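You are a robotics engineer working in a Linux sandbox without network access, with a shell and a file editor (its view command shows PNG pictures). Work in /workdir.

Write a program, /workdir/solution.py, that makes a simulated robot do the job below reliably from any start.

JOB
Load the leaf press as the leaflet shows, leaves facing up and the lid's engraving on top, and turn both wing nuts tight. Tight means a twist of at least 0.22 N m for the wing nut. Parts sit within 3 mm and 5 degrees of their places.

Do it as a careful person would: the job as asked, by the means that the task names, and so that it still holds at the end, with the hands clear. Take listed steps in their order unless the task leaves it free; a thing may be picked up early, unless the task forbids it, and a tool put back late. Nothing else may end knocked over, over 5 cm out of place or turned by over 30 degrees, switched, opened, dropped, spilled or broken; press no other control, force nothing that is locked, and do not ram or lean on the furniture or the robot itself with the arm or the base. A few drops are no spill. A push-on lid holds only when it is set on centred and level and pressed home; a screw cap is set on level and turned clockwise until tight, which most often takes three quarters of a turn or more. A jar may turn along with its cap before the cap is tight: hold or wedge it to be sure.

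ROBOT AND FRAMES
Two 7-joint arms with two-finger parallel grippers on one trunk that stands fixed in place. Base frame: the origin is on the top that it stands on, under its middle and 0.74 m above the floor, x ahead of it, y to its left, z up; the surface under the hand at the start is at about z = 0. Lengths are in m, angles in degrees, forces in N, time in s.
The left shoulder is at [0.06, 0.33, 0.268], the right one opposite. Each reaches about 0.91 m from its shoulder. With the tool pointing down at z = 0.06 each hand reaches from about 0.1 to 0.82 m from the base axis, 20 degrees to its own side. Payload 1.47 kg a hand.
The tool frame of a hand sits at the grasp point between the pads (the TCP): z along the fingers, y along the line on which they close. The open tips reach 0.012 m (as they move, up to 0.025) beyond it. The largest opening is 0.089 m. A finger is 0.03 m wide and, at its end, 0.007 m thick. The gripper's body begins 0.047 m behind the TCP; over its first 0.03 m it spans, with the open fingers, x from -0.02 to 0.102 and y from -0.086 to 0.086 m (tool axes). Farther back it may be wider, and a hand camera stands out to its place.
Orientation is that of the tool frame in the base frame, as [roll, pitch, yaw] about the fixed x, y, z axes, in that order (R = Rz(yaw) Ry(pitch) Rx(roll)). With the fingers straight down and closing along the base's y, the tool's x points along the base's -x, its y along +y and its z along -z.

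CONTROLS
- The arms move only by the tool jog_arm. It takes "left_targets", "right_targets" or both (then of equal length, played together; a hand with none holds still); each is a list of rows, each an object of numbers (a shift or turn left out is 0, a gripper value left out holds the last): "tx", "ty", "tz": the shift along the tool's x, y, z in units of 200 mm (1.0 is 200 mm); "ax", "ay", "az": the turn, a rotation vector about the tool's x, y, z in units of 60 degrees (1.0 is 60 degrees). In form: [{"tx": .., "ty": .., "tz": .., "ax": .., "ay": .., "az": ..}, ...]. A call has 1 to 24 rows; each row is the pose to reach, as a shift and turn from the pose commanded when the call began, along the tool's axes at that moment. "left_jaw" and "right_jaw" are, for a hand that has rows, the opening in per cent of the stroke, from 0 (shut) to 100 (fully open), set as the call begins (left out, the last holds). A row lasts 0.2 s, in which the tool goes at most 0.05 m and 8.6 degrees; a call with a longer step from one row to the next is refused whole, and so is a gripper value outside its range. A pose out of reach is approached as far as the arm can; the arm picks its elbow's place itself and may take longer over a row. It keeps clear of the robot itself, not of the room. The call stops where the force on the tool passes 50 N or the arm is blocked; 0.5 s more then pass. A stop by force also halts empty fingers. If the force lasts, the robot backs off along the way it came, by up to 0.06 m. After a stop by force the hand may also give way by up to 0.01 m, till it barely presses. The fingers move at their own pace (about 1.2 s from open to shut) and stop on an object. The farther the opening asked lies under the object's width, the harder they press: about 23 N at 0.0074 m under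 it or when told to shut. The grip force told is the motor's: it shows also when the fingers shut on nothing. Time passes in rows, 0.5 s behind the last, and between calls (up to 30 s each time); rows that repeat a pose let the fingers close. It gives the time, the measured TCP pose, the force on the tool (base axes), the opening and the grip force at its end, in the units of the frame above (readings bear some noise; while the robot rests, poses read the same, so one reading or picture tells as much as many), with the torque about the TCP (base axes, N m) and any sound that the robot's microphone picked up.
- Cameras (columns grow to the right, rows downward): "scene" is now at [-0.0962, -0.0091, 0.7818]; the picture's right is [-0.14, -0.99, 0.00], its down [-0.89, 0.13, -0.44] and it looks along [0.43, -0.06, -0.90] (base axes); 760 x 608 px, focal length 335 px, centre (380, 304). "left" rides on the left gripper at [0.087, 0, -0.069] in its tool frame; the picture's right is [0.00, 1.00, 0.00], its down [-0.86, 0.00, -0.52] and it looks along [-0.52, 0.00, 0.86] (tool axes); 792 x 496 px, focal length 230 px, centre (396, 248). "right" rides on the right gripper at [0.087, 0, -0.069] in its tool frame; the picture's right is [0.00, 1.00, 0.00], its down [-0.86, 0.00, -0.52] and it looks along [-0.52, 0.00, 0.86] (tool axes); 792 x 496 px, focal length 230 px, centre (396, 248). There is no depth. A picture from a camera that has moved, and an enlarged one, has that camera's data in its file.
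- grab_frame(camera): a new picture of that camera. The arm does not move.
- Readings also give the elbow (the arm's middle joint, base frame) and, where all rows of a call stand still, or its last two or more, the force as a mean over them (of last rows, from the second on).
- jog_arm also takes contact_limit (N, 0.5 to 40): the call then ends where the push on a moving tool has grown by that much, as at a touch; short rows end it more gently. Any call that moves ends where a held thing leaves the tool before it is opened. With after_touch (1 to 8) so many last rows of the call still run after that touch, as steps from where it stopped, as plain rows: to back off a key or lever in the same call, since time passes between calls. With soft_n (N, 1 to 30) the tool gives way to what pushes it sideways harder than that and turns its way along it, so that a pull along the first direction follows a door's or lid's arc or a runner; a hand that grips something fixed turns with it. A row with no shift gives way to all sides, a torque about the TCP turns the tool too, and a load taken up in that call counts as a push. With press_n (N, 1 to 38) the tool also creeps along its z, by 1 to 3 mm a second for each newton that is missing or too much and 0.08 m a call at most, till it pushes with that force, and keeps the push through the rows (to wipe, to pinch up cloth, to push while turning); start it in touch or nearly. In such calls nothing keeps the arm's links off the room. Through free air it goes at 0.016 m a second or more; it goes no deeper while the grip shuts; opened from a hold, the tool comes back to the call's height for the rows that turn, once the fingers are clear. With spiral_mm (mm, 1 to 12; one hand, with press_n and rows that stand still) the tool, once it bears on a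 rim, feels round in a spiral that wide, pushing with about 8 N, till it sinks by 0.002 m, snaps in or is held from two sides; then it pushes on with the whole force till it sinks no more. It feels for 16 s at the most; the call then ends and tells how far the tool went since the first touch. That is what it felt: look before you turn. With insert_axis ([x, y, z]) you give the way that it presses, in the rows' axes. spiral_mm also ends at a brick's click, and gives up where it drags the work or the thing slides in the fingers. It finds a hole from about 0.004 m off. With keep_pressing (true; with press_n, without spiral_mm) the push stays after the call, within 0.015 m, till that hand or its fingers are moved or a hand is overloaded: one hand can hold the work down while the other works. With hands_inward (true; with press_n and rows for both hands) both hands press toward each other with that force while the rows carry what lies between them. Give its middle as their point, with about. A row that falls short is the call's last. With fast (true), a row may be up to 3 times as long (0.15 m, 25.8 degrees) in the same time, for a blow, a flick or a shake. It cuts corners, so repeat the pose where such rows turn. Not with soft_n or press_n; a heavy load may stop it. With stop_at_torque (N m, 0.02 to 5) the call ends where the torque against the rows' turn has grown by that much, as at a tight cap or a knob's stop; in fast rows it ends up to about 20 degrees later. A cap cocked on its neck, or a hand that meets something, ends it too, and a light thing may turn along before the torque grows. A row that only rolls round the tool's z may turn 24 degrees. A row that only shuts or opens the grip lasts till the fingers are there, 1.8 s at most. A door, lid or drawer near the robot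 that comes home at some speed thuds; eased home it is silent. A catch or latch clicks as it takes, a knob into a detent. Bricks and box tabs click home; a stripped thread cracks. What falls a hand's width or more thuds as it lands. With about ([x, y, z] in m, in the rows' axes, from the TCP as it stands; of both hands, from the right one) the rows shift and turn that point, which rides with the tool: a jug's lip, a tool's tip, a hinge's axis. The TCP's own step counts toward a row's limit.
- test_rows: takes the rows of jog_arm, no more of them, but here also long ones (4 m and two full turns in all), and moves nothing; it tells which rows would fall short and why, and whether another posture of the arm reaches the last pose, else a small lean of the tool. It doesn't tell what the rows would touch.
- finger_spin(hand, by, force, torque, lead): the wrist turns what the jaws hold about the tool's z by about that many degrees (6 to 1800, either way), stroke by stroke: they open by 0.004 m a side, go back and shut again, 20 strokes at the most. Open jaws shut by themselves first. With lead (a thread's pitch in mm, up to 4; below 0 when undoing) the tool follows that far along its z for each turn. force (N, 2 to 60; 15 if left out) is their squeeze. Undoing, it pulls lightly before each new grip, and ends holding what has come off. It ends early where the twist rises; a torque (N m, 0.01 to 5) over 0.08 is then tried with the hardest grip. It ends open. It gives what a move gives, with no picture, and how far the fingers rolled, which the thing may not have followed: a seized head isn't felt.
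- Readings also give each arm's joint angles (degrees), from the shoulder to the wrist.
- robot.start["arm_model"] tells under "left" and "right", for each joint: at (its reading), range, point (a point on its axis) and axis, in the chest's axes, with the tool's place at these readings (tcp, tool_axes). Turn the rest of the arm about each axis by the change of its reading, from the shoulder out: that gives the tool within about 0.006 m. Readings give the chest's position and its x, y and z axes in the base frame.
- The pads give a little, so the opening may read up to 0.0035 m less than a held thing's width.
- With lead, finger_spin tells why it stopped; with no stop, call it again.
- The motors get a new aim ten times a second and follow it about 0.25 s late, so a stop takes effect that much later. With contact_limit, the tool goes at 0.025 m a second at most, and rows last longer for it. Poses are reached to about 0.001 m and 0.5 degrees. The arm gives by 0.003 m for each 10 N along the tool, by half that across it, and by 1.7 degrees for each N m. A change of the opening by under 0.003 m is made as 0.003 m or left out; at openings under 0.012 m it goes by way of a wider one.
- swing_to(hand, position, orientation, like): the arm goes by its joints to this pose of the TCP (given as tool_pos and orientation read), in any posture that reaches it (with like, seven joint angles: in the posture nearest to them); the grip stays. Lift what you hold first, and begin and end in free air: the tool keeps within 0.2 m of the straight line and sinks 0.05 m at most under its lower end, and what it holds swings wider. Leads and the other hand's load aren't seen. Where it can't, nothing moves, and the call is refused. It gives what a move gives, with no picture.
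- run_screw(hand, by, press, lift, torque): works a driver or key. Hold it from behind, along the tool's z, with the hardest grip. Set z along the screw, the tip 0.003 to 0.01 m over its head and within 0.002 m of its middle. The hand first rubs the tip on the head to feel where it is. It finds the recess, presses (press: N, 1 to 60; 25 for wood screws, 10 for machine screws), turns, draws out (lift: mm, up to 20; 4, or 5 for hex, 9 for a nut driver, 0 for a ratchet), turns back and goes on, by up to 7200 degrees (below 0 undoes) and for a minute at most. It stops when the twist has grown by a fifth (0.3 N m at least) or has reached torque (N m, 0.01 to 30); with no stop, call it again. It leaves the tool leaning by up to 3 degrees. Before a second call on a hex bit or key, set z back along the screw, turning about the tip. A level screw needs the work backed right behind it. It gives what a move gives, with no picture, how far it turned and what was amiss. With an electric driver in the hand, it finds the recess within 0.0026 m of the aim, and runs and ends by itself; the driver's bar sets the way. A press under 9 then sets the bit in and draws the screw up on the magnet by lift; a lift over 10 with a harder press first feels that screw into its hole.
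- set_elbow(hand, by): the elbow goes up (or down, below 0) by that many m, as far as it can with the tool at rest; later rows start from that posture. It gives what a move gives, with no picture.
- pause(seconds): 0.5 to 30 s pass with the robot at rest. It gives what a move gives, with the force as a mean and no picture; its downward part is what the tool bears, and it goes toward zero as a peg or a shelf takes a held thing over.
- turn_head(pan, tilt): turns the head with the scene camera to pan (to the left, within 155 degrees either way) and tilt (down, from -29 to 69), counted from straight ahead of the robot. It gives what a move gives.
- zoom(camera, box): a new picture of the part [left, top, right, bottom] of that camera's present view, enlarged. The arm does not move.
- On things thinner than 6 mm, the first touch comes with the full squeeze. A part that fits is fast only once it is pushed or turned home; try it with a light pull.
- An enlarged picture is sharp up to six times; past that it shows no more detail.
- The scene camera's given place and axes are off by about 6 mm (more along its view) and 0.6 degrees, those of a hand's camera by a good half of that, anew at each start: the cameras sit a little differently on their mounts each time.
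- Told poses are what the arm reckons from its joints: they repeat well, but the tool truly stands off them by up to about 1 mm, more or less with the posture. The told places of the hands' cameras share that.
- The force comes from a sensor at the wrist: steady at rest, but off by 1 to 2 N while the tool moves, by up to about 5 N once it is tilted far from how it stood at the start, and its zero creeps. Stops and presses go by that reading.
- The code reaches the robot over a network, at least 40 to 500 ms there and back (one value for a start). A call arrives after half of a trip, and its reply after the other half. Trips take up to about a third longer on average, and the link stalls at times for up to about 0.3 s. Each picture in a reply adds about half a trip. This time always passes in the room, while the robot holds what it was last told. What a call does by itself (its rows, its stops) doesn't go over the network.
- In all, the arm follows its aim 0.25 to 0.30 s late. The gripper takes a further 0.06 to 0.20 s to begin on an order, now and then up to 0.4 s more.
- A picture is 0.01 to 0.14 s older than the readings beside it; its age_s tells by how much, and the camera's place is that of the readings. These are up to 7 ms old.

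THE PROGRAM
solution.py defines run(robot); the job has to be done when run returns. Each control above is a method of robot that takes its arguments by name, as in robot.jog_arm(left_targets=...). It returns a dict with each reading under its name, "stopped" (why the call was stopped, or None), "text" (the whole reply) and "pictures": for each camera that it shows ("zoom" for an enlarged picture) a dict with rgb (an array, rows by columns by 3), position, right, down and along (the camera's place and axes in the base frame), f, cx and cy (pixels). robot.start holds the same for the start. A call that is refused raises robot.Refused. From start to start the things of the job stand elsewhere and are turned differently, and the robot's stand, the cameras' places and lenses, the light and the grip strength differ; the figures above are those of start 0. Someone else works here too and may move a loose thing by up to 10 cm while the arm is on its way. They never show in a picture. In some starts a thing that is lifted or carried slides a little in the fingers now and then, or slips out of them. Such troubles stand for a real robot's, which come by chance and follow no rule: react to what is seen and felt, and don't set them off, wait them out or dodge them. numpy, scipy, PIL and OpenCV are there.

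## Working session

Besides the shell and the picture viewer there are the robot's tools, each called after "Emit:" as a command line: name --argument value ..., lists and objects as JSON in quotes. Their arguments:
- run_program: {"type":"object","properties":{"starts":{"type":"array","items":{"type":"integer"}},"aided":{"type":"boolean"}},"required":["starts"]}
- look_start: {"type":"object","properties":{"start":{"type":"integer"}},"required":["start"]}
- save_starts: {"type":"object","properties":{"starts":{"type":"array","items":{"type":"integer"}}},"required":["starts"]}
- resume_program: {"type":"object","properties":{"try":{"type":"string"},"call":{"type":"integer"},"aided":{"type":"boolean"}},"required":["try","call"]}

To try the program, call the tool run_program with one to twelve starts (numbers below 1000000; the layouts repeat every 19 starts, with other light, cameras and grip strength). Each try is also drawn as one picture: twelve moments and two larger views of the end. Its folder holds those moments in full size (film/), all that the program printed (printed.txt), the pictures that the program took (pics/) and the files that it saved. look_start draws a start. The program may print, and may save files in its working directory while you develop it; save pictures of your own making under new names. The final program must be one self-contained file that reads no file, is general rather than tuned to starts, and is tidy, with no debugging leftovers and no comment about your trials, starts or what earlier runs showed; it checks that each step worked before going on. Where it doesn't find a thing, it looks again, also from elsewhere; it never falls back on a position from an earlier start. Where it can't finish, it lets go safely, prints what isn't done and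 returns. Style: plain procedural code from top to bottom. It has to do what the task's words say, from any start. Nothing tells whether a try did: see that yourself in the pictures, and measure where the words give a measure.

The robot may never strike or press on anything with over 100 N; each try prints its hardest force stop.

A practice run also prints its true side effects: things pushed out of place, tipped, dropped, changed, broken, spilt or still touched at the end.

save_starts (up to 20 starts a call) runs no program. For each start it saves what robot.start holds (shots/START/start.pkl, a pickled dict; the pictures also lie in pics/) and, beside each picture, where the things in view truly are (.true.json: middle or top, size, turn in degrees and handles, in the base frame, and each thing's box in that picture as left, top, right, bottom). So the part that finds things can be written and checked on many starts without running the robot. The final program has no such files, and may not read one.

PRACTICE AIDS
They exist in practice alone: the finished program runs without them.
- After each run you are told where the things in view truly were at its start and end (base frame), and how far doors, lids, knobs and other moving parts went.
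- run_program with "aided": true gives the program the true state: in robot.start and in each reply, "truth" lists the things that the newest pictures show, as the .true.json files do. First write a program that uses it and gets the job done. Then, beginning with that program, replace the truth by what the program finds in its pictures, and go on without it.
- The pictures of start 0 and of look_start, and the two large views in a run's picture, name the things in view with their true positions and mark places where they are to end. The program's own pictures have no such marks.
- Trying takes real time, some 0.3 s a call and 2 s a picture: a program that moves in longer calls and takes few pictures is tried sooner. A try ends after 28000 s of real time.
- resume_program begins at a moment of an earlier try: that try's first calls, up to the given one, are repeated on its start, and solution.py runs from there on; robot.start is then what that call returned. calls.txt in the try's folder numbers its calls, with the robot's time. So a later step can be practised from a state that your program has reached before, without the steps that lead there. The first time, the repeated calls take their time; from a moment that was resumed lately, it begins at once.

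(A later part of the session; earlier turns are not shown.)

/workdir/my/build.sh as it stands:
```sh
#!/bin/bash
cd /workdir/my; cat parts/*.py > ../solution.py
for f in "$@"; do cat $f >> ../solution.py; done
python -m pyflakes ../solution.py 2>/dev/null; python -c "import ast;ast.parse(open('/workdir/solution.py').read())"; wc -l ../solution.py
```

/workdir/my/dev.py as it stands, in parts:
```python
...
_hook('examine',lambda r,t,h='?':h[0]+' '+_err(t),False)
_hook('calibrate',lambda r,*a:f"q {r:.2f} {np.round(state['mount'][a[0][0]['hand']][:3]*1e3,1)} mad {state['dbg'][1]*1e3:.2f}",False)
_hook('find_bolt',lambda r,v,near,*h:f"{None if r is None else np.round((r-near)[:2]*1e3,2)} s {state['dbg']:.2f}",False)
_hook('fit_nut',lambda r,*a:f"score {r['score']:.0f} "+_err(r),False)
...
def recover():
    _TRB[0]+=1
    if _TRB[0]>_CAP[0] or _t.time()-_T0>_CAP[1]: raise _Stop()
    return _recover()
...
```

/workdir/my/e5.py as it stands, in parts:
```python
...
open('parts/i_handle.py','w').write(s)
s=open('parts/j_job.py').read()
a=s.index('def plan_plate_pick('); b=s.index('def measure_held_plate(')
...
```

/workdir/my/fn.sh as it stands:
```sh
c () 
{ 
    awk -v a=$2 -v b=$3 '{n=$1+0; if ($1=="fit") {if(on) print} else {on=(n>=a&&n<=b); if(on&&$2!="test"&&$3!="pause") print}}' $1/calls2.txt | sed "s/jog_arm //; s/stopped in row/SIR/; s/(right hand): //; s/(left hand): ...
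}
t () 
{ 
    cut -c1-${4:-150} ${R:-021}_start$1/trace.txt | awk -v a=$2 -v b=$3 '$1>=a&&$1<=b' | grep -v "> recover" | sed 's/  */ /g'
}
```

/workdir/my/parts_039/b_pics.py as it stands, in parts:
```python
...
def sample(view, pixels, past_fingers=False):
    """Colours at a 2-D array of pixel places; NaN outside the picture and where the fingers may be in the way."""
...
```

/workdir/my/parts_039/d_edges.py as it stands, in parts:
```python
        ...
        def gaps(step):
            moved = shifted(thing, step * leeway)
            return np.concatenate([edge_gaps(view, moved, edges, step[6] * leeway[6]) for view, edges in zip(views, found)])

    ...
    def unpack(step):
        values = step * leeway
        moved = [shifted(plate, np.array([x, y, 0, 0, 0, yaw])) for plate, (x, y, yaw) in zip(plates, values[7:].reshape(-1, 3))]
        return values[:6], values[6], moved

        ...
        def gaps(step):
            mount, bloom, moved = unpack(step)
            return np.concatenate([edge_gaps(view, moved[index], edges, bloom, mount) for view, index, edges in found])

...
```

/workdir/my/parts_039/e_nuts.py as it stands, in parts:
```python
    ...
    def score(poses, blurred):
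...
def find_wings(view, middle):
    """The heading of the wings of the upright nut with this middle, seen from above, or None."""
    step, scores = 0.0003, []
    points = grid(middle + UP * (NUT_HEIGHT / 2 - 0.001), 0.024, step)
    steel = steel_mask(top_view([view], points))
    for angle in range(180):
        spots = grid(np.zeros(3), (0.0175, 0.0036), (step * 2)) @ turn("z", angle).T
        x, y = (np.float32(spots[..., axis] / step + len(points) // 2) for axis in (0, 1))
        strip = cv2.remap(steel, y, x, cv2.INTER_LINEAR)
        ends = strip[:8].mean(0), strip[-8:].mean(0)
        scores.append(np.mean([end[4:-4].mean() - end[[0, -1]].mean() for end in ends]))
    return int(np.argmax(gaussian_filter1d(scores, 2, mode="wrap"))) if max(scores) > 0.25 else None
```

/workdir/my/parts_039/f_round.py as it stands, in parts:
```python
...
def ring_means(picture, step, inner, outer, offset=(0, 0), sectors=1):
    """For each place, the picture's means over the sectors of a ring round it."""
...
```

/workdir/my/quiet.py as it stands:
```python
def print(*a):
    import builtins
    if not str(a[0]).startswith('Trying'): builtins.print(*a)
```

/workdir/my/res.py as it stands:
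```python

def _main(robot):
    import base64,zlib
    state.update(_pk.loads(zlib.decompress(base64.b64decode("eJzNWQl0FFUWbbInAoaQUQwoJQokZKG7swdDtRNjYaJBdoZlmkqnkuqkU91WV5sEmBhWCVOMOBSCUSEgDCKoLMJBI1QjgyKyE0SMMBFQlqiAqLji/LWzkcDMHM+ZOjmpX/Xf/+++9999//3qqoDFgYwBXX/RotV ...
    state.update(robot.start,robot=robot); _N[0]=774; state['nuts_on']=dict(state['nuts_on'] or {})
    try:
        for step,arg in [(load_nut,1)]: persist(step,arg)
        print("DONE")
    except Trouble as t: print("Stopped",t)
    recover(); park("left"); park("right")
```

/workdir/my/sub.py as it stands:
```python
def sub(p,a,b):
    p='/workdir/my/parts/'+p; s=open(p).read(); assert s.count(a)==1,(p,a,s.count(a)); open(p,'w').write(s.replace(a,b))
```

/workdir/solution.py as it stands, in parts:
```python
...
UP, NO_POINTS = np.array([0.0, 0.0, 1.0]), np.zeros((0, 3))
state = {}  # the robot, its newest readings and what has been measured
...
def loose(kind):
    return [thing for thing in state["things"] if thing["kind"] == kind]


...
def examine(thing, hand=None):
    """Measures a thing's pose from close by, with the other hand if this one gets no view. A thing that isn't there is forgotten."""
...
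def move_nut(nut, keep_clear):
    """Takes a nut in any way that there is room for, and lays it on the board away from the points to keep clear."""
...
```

```bash
cd /workdir/my/parts; cat b_pics.py c_plates.py d_edges.py f_round.py
```

```text
# ---------------------------------------------------------------- pictures

def make_view(hand, picture):
    """A white-balanced picture with the camera's told place; state["mount"] holds the correction to that."""
    rgb = (picture["rgb"] * state["gain"][hand]).astype(np.float32)
    return {"rgb": rgb, "hand": hand, "f": picture["f"], "centre": np.array([picture["cx"], picture["cy"]]),
            "told_at": from_local(tool(hand), state["camera"][hand]),
            "told_axes": np.column_stack([picture["right"], picture["down"], picture["along"]])}


def camera(view, mount=None):
    mount = state["mount"][view["hand"]] if mount is None else mount
    return {"at": view["told_at"] + view["told_axes"] @ mount[:3],
            "axes": view["told_axes"] @ Rotation.from_rotvec(mount[3:]).as_matrix()}


def project(view, points, mount=None):
    local = to_local(camera(view, mount), points)
    return view["centre"] + view["f"] * local[..., :2] / np.maximum(local[..., 2:], 1e-3)


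def sample(view, pixels, past_fingers=False):
    """Colours at a 2-D array of pixel places; NaN outside the picture and where the fingers may be in the way."""
    spots = np.clip(pixels - 0.5, -9, 9999).astype(np.float32)
    colours = cv2.remap(view["rgb"], spots, None, cv2.INTER_LINEAR, borderValue=(np.nan,) * 3)
    if not past_fingers:
        colours[pixels[..., 1] - view["centre"][1] > 0.15 * view["f"]] = np.nan
    return colours


def grid(centre, half, step):
    """Level points round a centre, indexed [x, y]."""
    counts = np.round(np.broadcast_to(half, 2) / step).astype(int)
    x, y = np.meshgrid(*(np.arange(-n, n + 1) * step for n in counts), indexing="ij")
    return centre + np.stack([x, y, 0 * x], -1)


def top_view(views, points):
    """What the views show at a grid of points; later views lie over earlier ones."""
    picture = np.full(points.shape, np.nan, np.float32)
    for view in views:
        pixels = project(view, points)
        middle = np.array(points.shape[:2]) // 2
        shrink = np.linalg.norm(pixels[tuple(middle)] - pixels[tuple(middle + [0, 1])])
        if shrink > 1.2:
            view = dict(view, rgb=cv2.GaussianBlur(view["rgb"], (0, 0), 0.45 * min(shrink, 12)))
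        colours = sample(view, pixels)
        picture = np.where(np.isfinite(colours), colours, picture)
    return picture


def peaks(score, spacing, floor, count):
    """Indices of the highest local maxima, best first."""
    found = np.argwhere((score == maximum_filter(score, spacing)) & (score > floor))
    return [tuple(index) for index in found[np.argsort(-score[tuple(found.T)])][:count]]


# ---------------------------------------------------------------- the board and the plates: base, layers and lid

def ramp(value, low, high):
    return np.nan_to_num(np.clip((value - low) / (high - low), 0, 1))


def colour_masks(picture):
    """Soft masks of the colours that matter. The table, paler than the press, counts half as wood."""
    log = np.log(picture + 5)
    red, green, blue = np.moveaxis(log, -1, 0)
    masks = {"plain": ramp(np.ptp(log, axis=-1), 0.22, 0.12) * ramp(picture.max(-1), 45, 70),
             "teal": ramp(green - red, 0.1, 0.2) * ramp(blue - green, 0.3, 0.2) * ramp(blue - green, -0.2, -0.1),
             "red": ramp(red - green, 0.45, 0.6),
             "yellow": ramp(green - blue, 0.5, 0.7) * ramp(red - green, 0.0, 0.08),
             "green": ramp(green - blue, 0.15, 0.3) * ramp(green - red, 0.05, 0.15)}
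    leaves = np.maximum.reduce([masks["red"], masks["yellow"], masks["green"]])
    masks["paper"] = np.maximum(masks["plain"], cv2.dilate(leaves, np.ones((3, 3))))
    warm = (ramp(red - blue, 0.1, 0.2) + ramp(red - blue - state["table_warmth"], 0.05, 0.13)) / 2
    masks["wood"] = warm * (1 - leaves)
    return masks


def find_plates(views, plane, half):
    """The plates that lie about in a plane, by the faces that they show; of each kind the best match comes first."""
    step = 0.002
    points = from_local(plane, grid(np.zeros(3), half, step))
    picture = top_view(views, points)
    masks = dict(colour_masks(picture), light=np.nan_to_num(np.log(picture[..., 0] + 5)))
    shape, size = picture.shape[:2], int(np.hypot(*picture.shape[:2]))
    kinds = {"red": 0.22, "yellow": 0.22, "green": 0.22, "felt": 0.3, "blank": 0.3, "lid": 0.2, "base": 0.17}
    best = {kind: np.zeros((2, *shape)) for kind in kinds}
    for yaw in range(0, 180, 3):
        warp = cv2.getRotationMatrix2D((shape[1] // 2, shape[0] // 2), -yaw, 1)
        warp[:, 2] += size // 2 - np.array(shape[::-1]) // 2
        turned = {name: cv2.warpAffine(mask.astype(np.float32), warp, (size, size)) for name, mask in masks.items()}

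        def means(name, box, offsets, axis=0):
            mean = cv2.blur(turned[name], (round(box[1] / step) | 1, round(box[0] / step) | 1))
            return [np.roll(mean, round(offset / step), axis) for offset in offsets]

        def leaves(name):
            return means(name, (0.014, 0.014), (-0.026, 0.026))

        def filled(name):
            inside = means(name, (0.032, 0.048), (-0.07, -0.035, 0, 0.035, 0.07))
            outside = means(name, (0.006, 0.05), (-0.098, 0.098)) + means(name, (0.17, 0.006), (-0.034, 0.034), 1)
            return np.min(inside, 0) - 0.5 * np.max(outside, 0) - 0.5 * np.mean(outside, 0)

        paper, wood = filled("paper"), filled("wood")
        face = np.min(means("light", (0.01, 0.04), (-0.056, 0.056)), 0)
        engraved = ramp(face - np.max(leaves("light"), 0), 0.1, 0.45)
        scores = {kind: paper * np.min(leaves(kind), 0) for kind in ("red", "yellow", "green")}
        plain, bright = paper * np.min(leaves("plain"), 0), face > np.log(185)
        scores.update(felt=plain * ~bright, blank=plain * bright, lid=wood * engraved, base=wood * (1 - engraved))
        for kind, score in scores.items():
            score = cv2.warpAffine(score.astype(np.float32), warp, shape[::-1], flags=cv2.WARP_INVERSE_MAP | cv2.INTER_LINEAR)
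            best[kind][1][score > best[kind][0]] = yaw
            best[kind][0] = np.maximum(best[kind][0], score)
    plates = []
    for kind, floor in kinds.items():
        score, yaw = best[kind]
        for index in peaks(gaussian_filter(score, 0.8), 21, floor, 4):
            if not any(np.all(np.abs(to_local(other, points[index])[:2]) < (0.1, 0.02)) for other in plates):
                plates.append({"kind": kind, "at": points[index], "axes": plane["axes"] @ turn("z", yaw[index]), "score": score[index]})
    return plates


def find_board(views):
    """The teal board, or None. What lies on it counts as board."""
    points = grid(np.array([0.3, -0.17, BOARD_TOP]), (0.26, 0.55), 0.002)
    teal = cv2.morphologyEx((colour_masks(top_view(views, points))["teal"] > 0.5).astype(np.uint8), cv2.MORPH_OPEN, np.ones((5, 5)))
    count, labels, stats, _ = cv2.connectedComponentsWithStats(teal)
    if count < 2:
        return None
    spots = points[labels == 1 + stats[1:, cv2.CC_STAT_AREA].argmax()]
    middle, size, yaw = cv2.minAreaRect(spots[:, :2].astype(np.float32))
    if abs(max(size) - BOARD_LENGTH) > 0.04 or abs(min(size) - BOARD_WIDTH) > 0.025:
        return None
    board = {"at": np.array([*middle, BOARD_TOP]), "axes": turn("z", wrap(yaw, 90))}
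    return fit_level(views[:1], board, outline(BOARD_WIDTH, BOARD_LENGTH), (0.006, 0.004))


def balance_colours(view):
    """Takes the brightest patches on the table for white paper, and notes how warm the table then looks."""
    picture = top_view([view], grid(np.array([0.3, -0.17, RISER_TOP]), (0.17, 0.5), 0.004)).reshape(-1, 3)
    picture = picture[np.isfinite(picture).all(1)]
    low, high = np.percentile(picture[:, 2], [94, 98])
    gain = 230 / np.median(picture[(picture[:, 2] >= low) & (picture[:, 2] <= high)], 0)
    state["gain"][view["hand"]] *= gain
    view["rgb"] *= gain
    warmth = np.log((picture[:, 0] * gain[0] + 5) / (picture[:, 2] * gain[2] + 5))
    state["table_warmth"] = np.median(warmth[warmth > 0.15])


# ---------------------------------------------------------------- fitting outlines to edges

def outline(length, width, holes=False):
    """Points on a rectangle's sides, and on the plates' holes, with their outward normals."""
    rows = []
    for side in (1, -1):
        rows += [(x, side * width / 2, 0, 0, side, 0) for x in np.linspace(0.01 - length / 2, length / 2 - 0.01, 41)]
        rows += [(side * length / 2, y, 0, side, 0, 0) for y in np.linspace(0.009 - width / 2, width / 2 - 0.009, 15)]
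        for angle in np.radians(range(0, 360, 20)) if holes else ():
            x, y = np.cos(angle), np.sin(angle)
            rows.append((side * BOLT_SPACING / 2 + 0.00375 * x, 0.00375 * y, 0, -x, -y, 0))
    return np.array(rows, float)


def find_edges(view, thing, shape, reach, mount=None, past_fingers=False):
    """Searches across each outline point for the place where the colour changes most."""
    points, normals = from_local(thing, shape[:, :3]), shape[:, 3:] @ thing["axes"].T
    tangents = np.cross(thing["axes"][:, 2], normals)
    offsets = np.linspace(-1.6 * reach, 1.6 * reach, 65)
    lines = points[:, None] + offsets[:, None] * normals[:, None]
    colours = np.mean([sample(view, project(view, lines + shift * tangents[:, None], mount), past_fingers)
                       for shift in (-0.0006, 0, 0.0006)], 0)
    pixels, along, across = (project(view, points + 1e-4 * way, mount) for way in (0, tangents, normals))
    direction = (along - pixels)[:, ::-1] * [1, -1]
    direction /= np.linalg.norm(direction, axis=1, keepdims=True) + 1e-9
    scale = np.sum((across - pixels) * direction, 1) * 1e4
    spread = np.clip(max(0.0003, 0.7 / np.median(np.abs(scale))) / (offsets[1] - offsets[0]), 1.5, 6)
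    change = np.linalg.norm(gaussian_filter1d(colours, spread, 1, order=1), axis=2)[:, 11:-11] * spread * 2.5
    good = np.isfinite(change).all(1)
    change = np.nan_to_num(change)
    best = change.argmax(1)
    good &= (best > 0) & (best < change.shape[1] - 1) & (change.max(1) > 12)
    before, peak, after = (change[good, best[good] + shift] for shift in (-1, 0, 1))
    found = offsets[11] + (best[good] + (after - before) / (4 * peak - 2 * before - 2 * after + 1e-9)) * (offsets[1] - offsets[0])
    side_shows = np.sum((camera(view, mount)["at"] - points) * normals, 1)[good] > 0
    return {"shape": shape[good], "weight": np.where(side_shows, 0.35, 1.0), "scale": scale[good], "direction": direction[good],
            "pixels": project(view, points[good] + found[:, None] * normals[good], mount)}


def edge_gaps(view, thing, edges, bloom, mount=None):
    """How far, in metres, the outline lies outside the edges found. Bright things look wider by bloom."""
    pixels = project(view, from_local(thing, edges["shape"][:, :3]), mount)
    return np.sum((pixels - edges["pixels"]) * edges["direction"], 1) / edges["scale"] + bloom


def tempered(gaps, tolerance):
    return np.sign(gaps) * np.sqrt(np.log1p((gaps / tolerance) ** 2))


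def fit_outline(views, thing, shape, reaches, leeway, past_fingers=False):
    """Moves a thing, within about its leeway in six coordinates, till its outline lies on the edges in the views."""
    leeway, step = np.r_[leeway, 0.0002], np.zeros(7)
    for reach in reaches:
        found = [find_edges(view, shifted(thing, step * leeway), shape, reach, None, past_fingers) for view in views]

        def gaps(step):
            moved = shifted(thing, step * leeway)
            return np.concatenate([edge_gaps(view, moved, edges, step[6] * leeway[6]) for view, edges in zip(views, found)])

        weight = np.concatenate([edges["weight"] for edges in found])
        step = least_squares(lambda step: np.r_[weight * tempered(gaps(step), reach / 8), step], step, diff_step=None).x
    return dict(shifted(thing, step * leeway), support=np.sum(np.abs(gaps(step)) < reach / 3) / len(shape) / len(views))


def fit_level(views, thing, shape, reaches):
    return fit_outline(views, thing, shape, reaches, (0.01, 0.01, 1e-7, 1e-7, 1e-7, 0.1))


def support(view, plate, shape, reach):
    """The share of a plate's sides or of its ends, whichever is less, at which the view has an edge."""
    edges = find_edges(view, plate, shape, reach)
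    on_ends = edges["shape"][np.abs(edge_gaps(view, plate, edges, 0)) < reach / 2, 3] != 0
    return min(np.sum(on_ends) / np.sum(shape[:, 3] != 0), np.sum(~on_ends) / np.sum(shape[:, 3] == 0))


def calibrate(views, plates):
    """Finds how a hand's camera truly sits on its mount from several views of plates at known heights."""
    hand, shape = views[0]["hand"], outline(LENGTH, WIDTH)
    leeway = np.r_[[0.008] * 3, [0.01] * 3, 0.0003, np.tile([0.02, 0.02, 0.1], len(plates))]
    step = np.zeros(len(leeway))

    def unpack(step):
        values = step * leeway
        moved = [shifted(plate, np.array([x, y, 0, 0, 0, yaw])) for plate, (x, y, yaw) in zip(plates, values[7:].reshape(-1, 3))]
        return values[:6], values[6], moved

    stages = [(count, reach) for count in range(1, len(views) + 1) for reach in (0.014 if count < 4 else 0.008, 0.005)]
    for count, reach in stages + [(len(views), 0.003), (len(views), 0.002)]:
        mount, _, moved = unpack(step)
        found = [(view, index, find_edges(view, plate, shape, reach, mount)) for view in views[:count] for index, plate in enumerate(moved)]
        weight = np.concatenate([edges["weight"] for _, _, edges in found])

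        def gaps(step):
            mount, bloom, moved = unpack(step)
            return np.concatenate([edge_gaps(view, moved[index], edges, bloom, mount) for view, index, edges in found])

        step = least_squares(lambda step: np.r_[weight * tempered(gaps(step), reach / 6), step], step, max_nfev=12).x
    state["mount"][hand] = unpack(step)[0]
    state["dbg"] = unpack(step), np.median(np.abs(gaps(step))), len(weight)
    return np.sum(np.abs(gaps(step)) < 0.0006) / len(shape) / len(plates) / len(views)


# ---------------------------------------------------------------- bolts and washers

def ring_means(picture, step, inner, outer, offset=(0, 0), sectors=1):
    """For each place, the picture's means over the sectors of a ring round it."""
    count = int((outer + np.abs(offset).max()) / step) + 2
    x, y = (np.mgrid[-count:count + 1, -count:count + 1] * step - np.reshape(offset, (2, 1, 1)))
    radius, sector = np.hypot(x, y), np.floor(np.arctan2(y, x) / 2 / np.pi * sectors) % sectors
    ring = ramp(radius, inner - step / 2, inner + step / 2) * ramp(radius, outer + step / 2, outer - step / 2)
    kernels = [ring * (sector == index) for index in range(sectors)]
    return np.array([cv2.filter2D(picture, -1, (kernel / kernel.sum()).astype(np.float32)) for kernel in kernels])


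def find_bolt(view, near, half, least):
    """A bolt's flat tip near a place, at that height: an even disc that stands out from the chamfer all round, the more so the farther off it is."""
    step = 0.00012
    points = grid(near, half + 0.004, step)
    light = np.nan_to_num(np.log(top_view([view], points).mean(2) + 20), nan=4.5).astype(np.float32)
    inside = ring_means(light, step, 0.0012, 0.0019, sectors=12)
    outside = ring_means(light, step, 0.0021, 0.0026, sectors=12)
    middle = ring_means(light, step, -1, 0.0011)
    uneven = np.concatenate([inside, middle]).std(0)
    distance = np.linalg.norm(points - near, axis=2)
    score = np.sqrt(np.abs(inside - outside) + 0.005).mean(0) ** 2 - uneven - np.minimum(35 * distance, 0.14) - (distance > half)
    index = np.unravel_index(score.argmax(), score.shape)
    state["dbg"] = score[index]
    return points[index] if score[index] > least else None


def find_washers(views, centre, half):
    """The washers that lie about a centre, at about its height, best first."""
    step = 0.001 if np.max(half) > 0.05 else 0.0003
    points = grid(centre, half, step)
    steel = steel_mask(top_view(views, points))
    inside = ring_means(steel, step, 0.005, 0.0105, sectors=6)
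    outside = ring_means(steel, step, 0.0118, 0.015, sectors=6)
    score = (inside - outside).mean(0) - 0.7 * (inside - outside).std(0)
    return [{"kind": "washer", "at": points[index], "axes": np.eye(3), "score": score[index]}
            for index in peaks(score, round(0.02 / step), 0.25, 6)]


def find_nut_spots(views, centre, half):
    """Places about a centre where a wing nut may lie, best first."""
    points = grid(centre, half, 0.001)
    steel = small_things(steel_mask(top_view(views, points)), 0.001)
    steel = cv2.morphologyEx(steel, cv2.MORPH_OPEN, cv2.getStructuringElement(cv2.MORPH_ELLIPSE, (5, 5)))
    score = gaussian_filter(steel, 9) * 2 * np.pi * 81
    return [{"kind": "nut", "at": points[index], "axes": np.eye(3), "score": score[index]} for index in peaks(score, 21, 15, 40)]
```

```bash
cd /workdir/my; grep -n "past_fingers\|ring_means\|diff_step" parts/*.py | cut -c1-170; python - <<'E'
import ast,re,glob
src=''.join(open(f).read() for f in sorted(glob.glob('parts/*.py')))
t=ast.parse(src)
names=[n.name for n in t.body if isinstance(n,(ast.FunctionDef,ast.ClassDef))]
for n in t.body:
    if isinstance(n,ast.Assign):
        for x in ast.walk(n.targets[0]):
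            if isinstance(x,ast.Name): names.append(x.id)
print([n for n in names if len(re.findall(r'\b'+n+r'\b',src))<2])
print(sorted(set(re.findall(r'state\["(\w+)"\]',src))))
print(max(len(l) for l in src.split('\n')), sum(len(l)>150 for l in src.split('\n')))
E
```

```text
parts/b_pics.py:22:def sample(view, pixels, past_fingers=False):
parts/b_pics.py:26:    if not past_fingers:
parts/d_edges.py:15:def find_edges(view, thing, shape, reach, mount=None, past_fingers=False):
parts/d_edges.py:21:    colours = np.mean([sample(view, project(view, lines + shift * tangents[:, None], mount), past_fingers)
parts/d_edges.py:50:def fit_outline(views, thing, shape, reaches, leeway, past_fingers=False):
parts/d_edges.py:54:        found = [find_edges(view, shifted(thing, step * leeway), shape, reach, None, past_fingers) for view in views]
parts/d_edges.py:61:        step = least_squares(lambda step: np.r_[weight * tempered(gaps(step), reach / 8), step], step, diff_step=None).x
parts/f_round.py:3:def ring_means(picture, step, inner, outer, offset=(0, 0), sectors=1):
parts/f_round.py:18:    inside = ring_means(light, step, 0.0012, 0.0019, sectors=12)
parts/f_round.py:19:    outside = ring_means(light, step, 0.0021, 0.0026, sectors=12)
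parts/f_round.py:20:    middle = ring_means(light, step, -1, 0.0011)
parts/f_round.py:34:    inside = ring_means(steel, step, 0.005, 0.0105, sectors=6)
parts/f_round.py:35:    outside = ring_means(steel, step, 0.0118, 0.015, sectors=6)
['run']
['board', 'camera', 'dbg', 'fallen', 'gain', 'held', 'leaflet', 'lens', 'mishaps', 'mount', 'needed', 'nuts_on', 'random', 'robot', 'searched', 'settled', 'stack', 'table_warmth', 'things', 'top', 'turning_line']
155 6
```

```bash
cd /workdir/my; python - <<'E'
from sub import sub
sub('b_pics.py','def sample(view, pixels, past_fingers=False):','def sample(view, pixels):')
sub('b_pics.py','''    if not past_fingers:
        colours[pixels''','''    colours[pixels''')
sub('d_edges.py','reach, mount=None, past_fingers=False):','reach, mount=None):')
sub('d_edges.py','''mount), past_fingers)
                       for shift in (-0.0006, 0, 0.0006)], 0)''','''mount)) for shift in (-0.0006, 0, 0.0006)], 0)''')
sub('d_edges.py','reaches, leeway, past_fingers=False):','reaches, leeway):')
sub('d_edges.py','shape, reach, None, past_fingers) for','shape, reach) for')
sub('d_edges.py',', step, diff_step=None).x',', step).x')
sub('d_edges.py','''    state["dbg"] = unpack(step), np.median(np.abs(gaps(step))), len(weight)
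''','')
sub('f_round.py','''    state["dbg"] = score[index]
''','')
sub('f_round.py','def ring_means(picture, step, inner, outer, offset=(0, 0), sectors=1):','def ring_means(picture, step, inner, outer, sectors=1):')
sub('f_round.py','''    count = int((outer + np.abs(offset).max()) / step) + 2
    x, y = (np.mgrid[-count:count + 1, -count:count + 1] * step - np.reshape(offset, (2, 1, 1)))
''','''    count = int(outer / step) + 2
    x, y = np.mgrid[-count:count + 1, -count:count + 1] * step
''')
sub('e_nuts.py','(0.0175, 0.0036), (step * 2))','(0.0175, 0.0036), 2 * step)')
import glob,re
for f in sorted(glob.glob('parts/*.py')):
    s=open(f).read().rstrip('\n')+'\n'
    if not f.endswith('j_job.py'): s+='\n\n'
    s=re.sub(r'\n{4,}','\n\n\n',s)
    open(f,'w').write(s)
d=open('dev.py').read()
d=d.replace(''' mad {state['dbg'][1]*1e3:.2f}''','').replace(''' s {state['dbg']:.2f}''','')
open('dev.py','w').write(d)
E
./build.sh; python -m pycodestyle --max-line-length=160 ../solution.py 2>/dev/null | head; awk 'length>150{print FILENAME": "FNR": "length}' parts/*.py; grep -n dbg ../solution.py dev.py | cut -c1-100
cat > x_cramp.py <<'E'

_ng=nut_grip
def nut_grip(nut,points,yaw,tilt,roll,shift):
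    return _ng(nut,points,yaw,tilt,roll,shift) if tilt==45 else None
def _main(robot):
    _load(robot)
    state['mishaps']=0
    nut=loose('nut')[0]
    for k in range(2):
        try:
            examine(nut,'left'); move_nut(nut,NO_POINTS); print('moved'); break
        except Trouble as t:
            print(t); recover()
E
python - <<'E'
s=open('/workdir/my/res.py').read()
s=s.replace('def _main(robot):','def _load(robot):'); s=s[:s.index('    try:')]
open('/workdir/my/res_load.py','w').write(s)
E
./build.sh dev.py res_load.py x_cramp.py
```

```text
2077 ../solution.py
parts/g_move.py: 331: 151
parts/h_stock.py: 114: 155
parts/h_stock.py: 235: 155
parts/i_handle.py: 292: 155
parts/j_job.py: 62: 151
parts/j_job.py: 131: 152
dev.py:79:    _pk.dump({k:v for k,v in state.items() if k not in('robot','pictures','dbg')},open(f's
2189 ../solution.py
```

Emit:
resume_program --try "040_start71" --call 774 --aided true

```text
start 71: the program ran to its end; ended at 1273 s after 27 calls; force stops 0; side effects: none; picture: runs/042_start71/film.png
truly, at the start (base frame, m): press base middle [0.339, -0.107, 0.041], turned -90.0 degrees; felt pad middle [0.425, 0.106, 0.024], turned -90.0 degrees; red leaf blotter middle [0.33, -0.319, 0.024], turned -90.0 degrees; yellow leaf blotter middle [0.229, 0.104, 0.024], turned -90.0 degrees; green leaf blotter middle [0.428, -0.318, 0.024], turned -90.0 degrees; felt pad middle [0.232, -0.32, 0.024], turned -90.0 degrees; press lid middle [0.327, 0.105, 0.027], turned -90.0 degrees; steel washer middle [0.234, -0.082, 0.02], turned -90.0 degrees; steel washer middle [0.234, -0.134, 0.02], turned -90.0 degrees; wing nut middle [0.465, -0.164, 0.016], turned 49.0 degrees; wing nut middle [0.171, -0.306, 0.008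], turned -69.0 degrees; leaf press leaflet middle [0.614, -0.075, 0.133], turned -90.0 degrees; teal project board middle [0.329, -0.107, 0.011], turned -90.0 degrees; letter n block middle [0.4, 0.268, 0.021], turned -84.0 degrees; letter y block middle [0.325, 0.268, 0.021], turned -84.0 degrees
truly, at the end (base frame, m): press base middle [0.36, -0.108, 0.041], turned -98.0 degrees; felt pad middle [0.36, -0.108, 0.048], turned -98.0 degrees; red leaf blotter middle [0.36, -0.107, 0.032], turned -98.0 degrees; yellow leaf blotter middle [0.36, -0.107, 0.037], turned -98.0 degrees; green leaf blotter middle [0.36, -0.107, 0.042], turned -98.0 degrees; felt pad middle [0.359, -0.108, 0.027], turned -98.0 degrees; press lid middle [0.36, -0.108, 0.057], turned -98.0 degrees; steel washer middle [0.35, -0.176, 0.064], turned -69.0 degrees; steel washer middle [0.37, -0.039, 0.065], turned -93.0 degrees; wing nut middle [0.35, -0.177, 0.076], turned -16.0 degrees; wing nut middle [0.437, -0.103, 0.016], turned 1.0 degrees; teal project board middle [0.329, -0.107, 0.011], turned -90.0 degrees; leaf press leaflet middle [0.614, -0.075, 0.133], turned -90.0 degrees; laundry tub middle [0.282, -0.87, 0.043], turned -90.0 degrees; letter n block middle [0.4, 0.268, 0.021], turned -84.0 degrees; letter y block middle [0.325, 0.268, 0.021], turned -84.0 degrees
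moved
```

```bash
cd /workdir/runs; . ../my/fn.sh; R=042; t 71 770 1030 150; c 042_start71 786 802
```

```text
 786 1239.0 = fit_nut score 66 nut [ 168.7 -304.1 5.3] yaw -62.2 lean 117.0 | err [-0.3 0.9] yaw 2.8 tilt 131 z [-0.004, 0.019]
 786 1239.0 = examine l nut [ 168.7 -304.1 5.3] yaw -62.2 lean 117.0 | err [-0.3 0.9] yaw 2.8 tilt 131 z [-0.004, 0.019]
 786 1239.0 > move_nut nut
 792 1255.2 = pick l nut [-13.9 0. 26.2] yaw 7 lean 47 o 0.016 g 28.0
 793 1255.2 = low_carry 0.140
 801 1273.2 END real 61 cpu 2
788 1245.0 left n21 {'left_jaw': 50} [201.7,-293.0,129.5] [-166.9,-44.8,177.7] F[0.9,0.6,0.3] T0.04 o0.0461 g0.2 J[26,64,61,76,-6,66,-106]  
789 1249.7 left n3 {cl: 6} [184.3,-297.6,38.1] [-167.1,-45.3,177.9] F[0.9,0.7,0.3] T0.06 o0.0461 g0.0 J[30,72,57,77,-9,58,-110]  
790 1252.3 left n10 {cl: 3} [177.0,-299.4,31.3] [-167.1,-45.3,177.8] F[0.4,0.6,0.1] T0.07 o0.0461 g0.0 J[30,72,57,78,-9,57,-109]  
791 1253.9 left n1 {'left_jaw': 0} [177.4,-300.0,33.4] [-166.8,-45.3,177.6] F[0.0,1.1,3.0] T0.01 o0.016 g28.1 J[30,72,57,78,-9,57,-110]  
794 1257.1 left n5 {} [177.2,-300.0,137.7] [-167.0,-45.2,177.8] F[0.6,0.5,0.0] T0.04 o0.0128 g28.0 J[28,63,62,78,-6,64,-104]  
795 1262.7 left n24 {} [438.1,-96.5,139.8] [-167.0,-45.4,-119.9] F[0.8,0.2,-0.3] T-0.08 o0.0128 g27.5 J[-20,35,64,123,32,24,-108]  
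796 1263.9 left n3 {} [437.3,-97.6,139.5] [-166.4,-45.2,-120.4] F[1.0,0.3,-0.5] T-0.11 o0.0128 g27.7 J[-20,35,64,123,32,23,-108]  
797 1268.1 left n3 {cl: 6} [436.3,-97.7,50.5] [-166.4,-45.3,-120.5] F[0.2,0.4,1.7] T-0.1 o0.0128 g27.5 J[-14,48,57,123,28,13,-115]  
798 1269.3 left n15 {cl: 3} [436.5,-97.4,50.3] [-166.5,-45.3,-120.4] F[0.8,0.2,0.7] T-0.1 o0.0128 g28.2 J[-14,48,57,123,28,13,-115] SIR 3 force
799 1270.3 left n2 {} [437.5,-97.5,50.4] [-166.5,-45.3,-120.4] F[0.5,0.4,0.3] T-0.1 o0.0128 g28.7 J[-14,48,57,122,28,13,-114]  
800 1271.8 left n1 {'left_jaw': 50} [438.3,-97.3,51.2] [-167.3,-45.3,-119.9] F[3.2,-0.9,0.8] T-0.16 o0.0445 g0.0 J[-14,48,57,122,28,14,-114]  
801 1273.2 left n3 {} [441.4,-75.5,71.3] [-166.8,-45.2,-120.4] F[1.1,0.2,-0.2] T-0.12 o0.0448 g0.0 J[-20,44,60,125,28,17,-114]  
```

```bash
cd /workdir/my; ./build.sh dev.py; cp -r parts parts_043
```

```text
2171 ../solution.py
```

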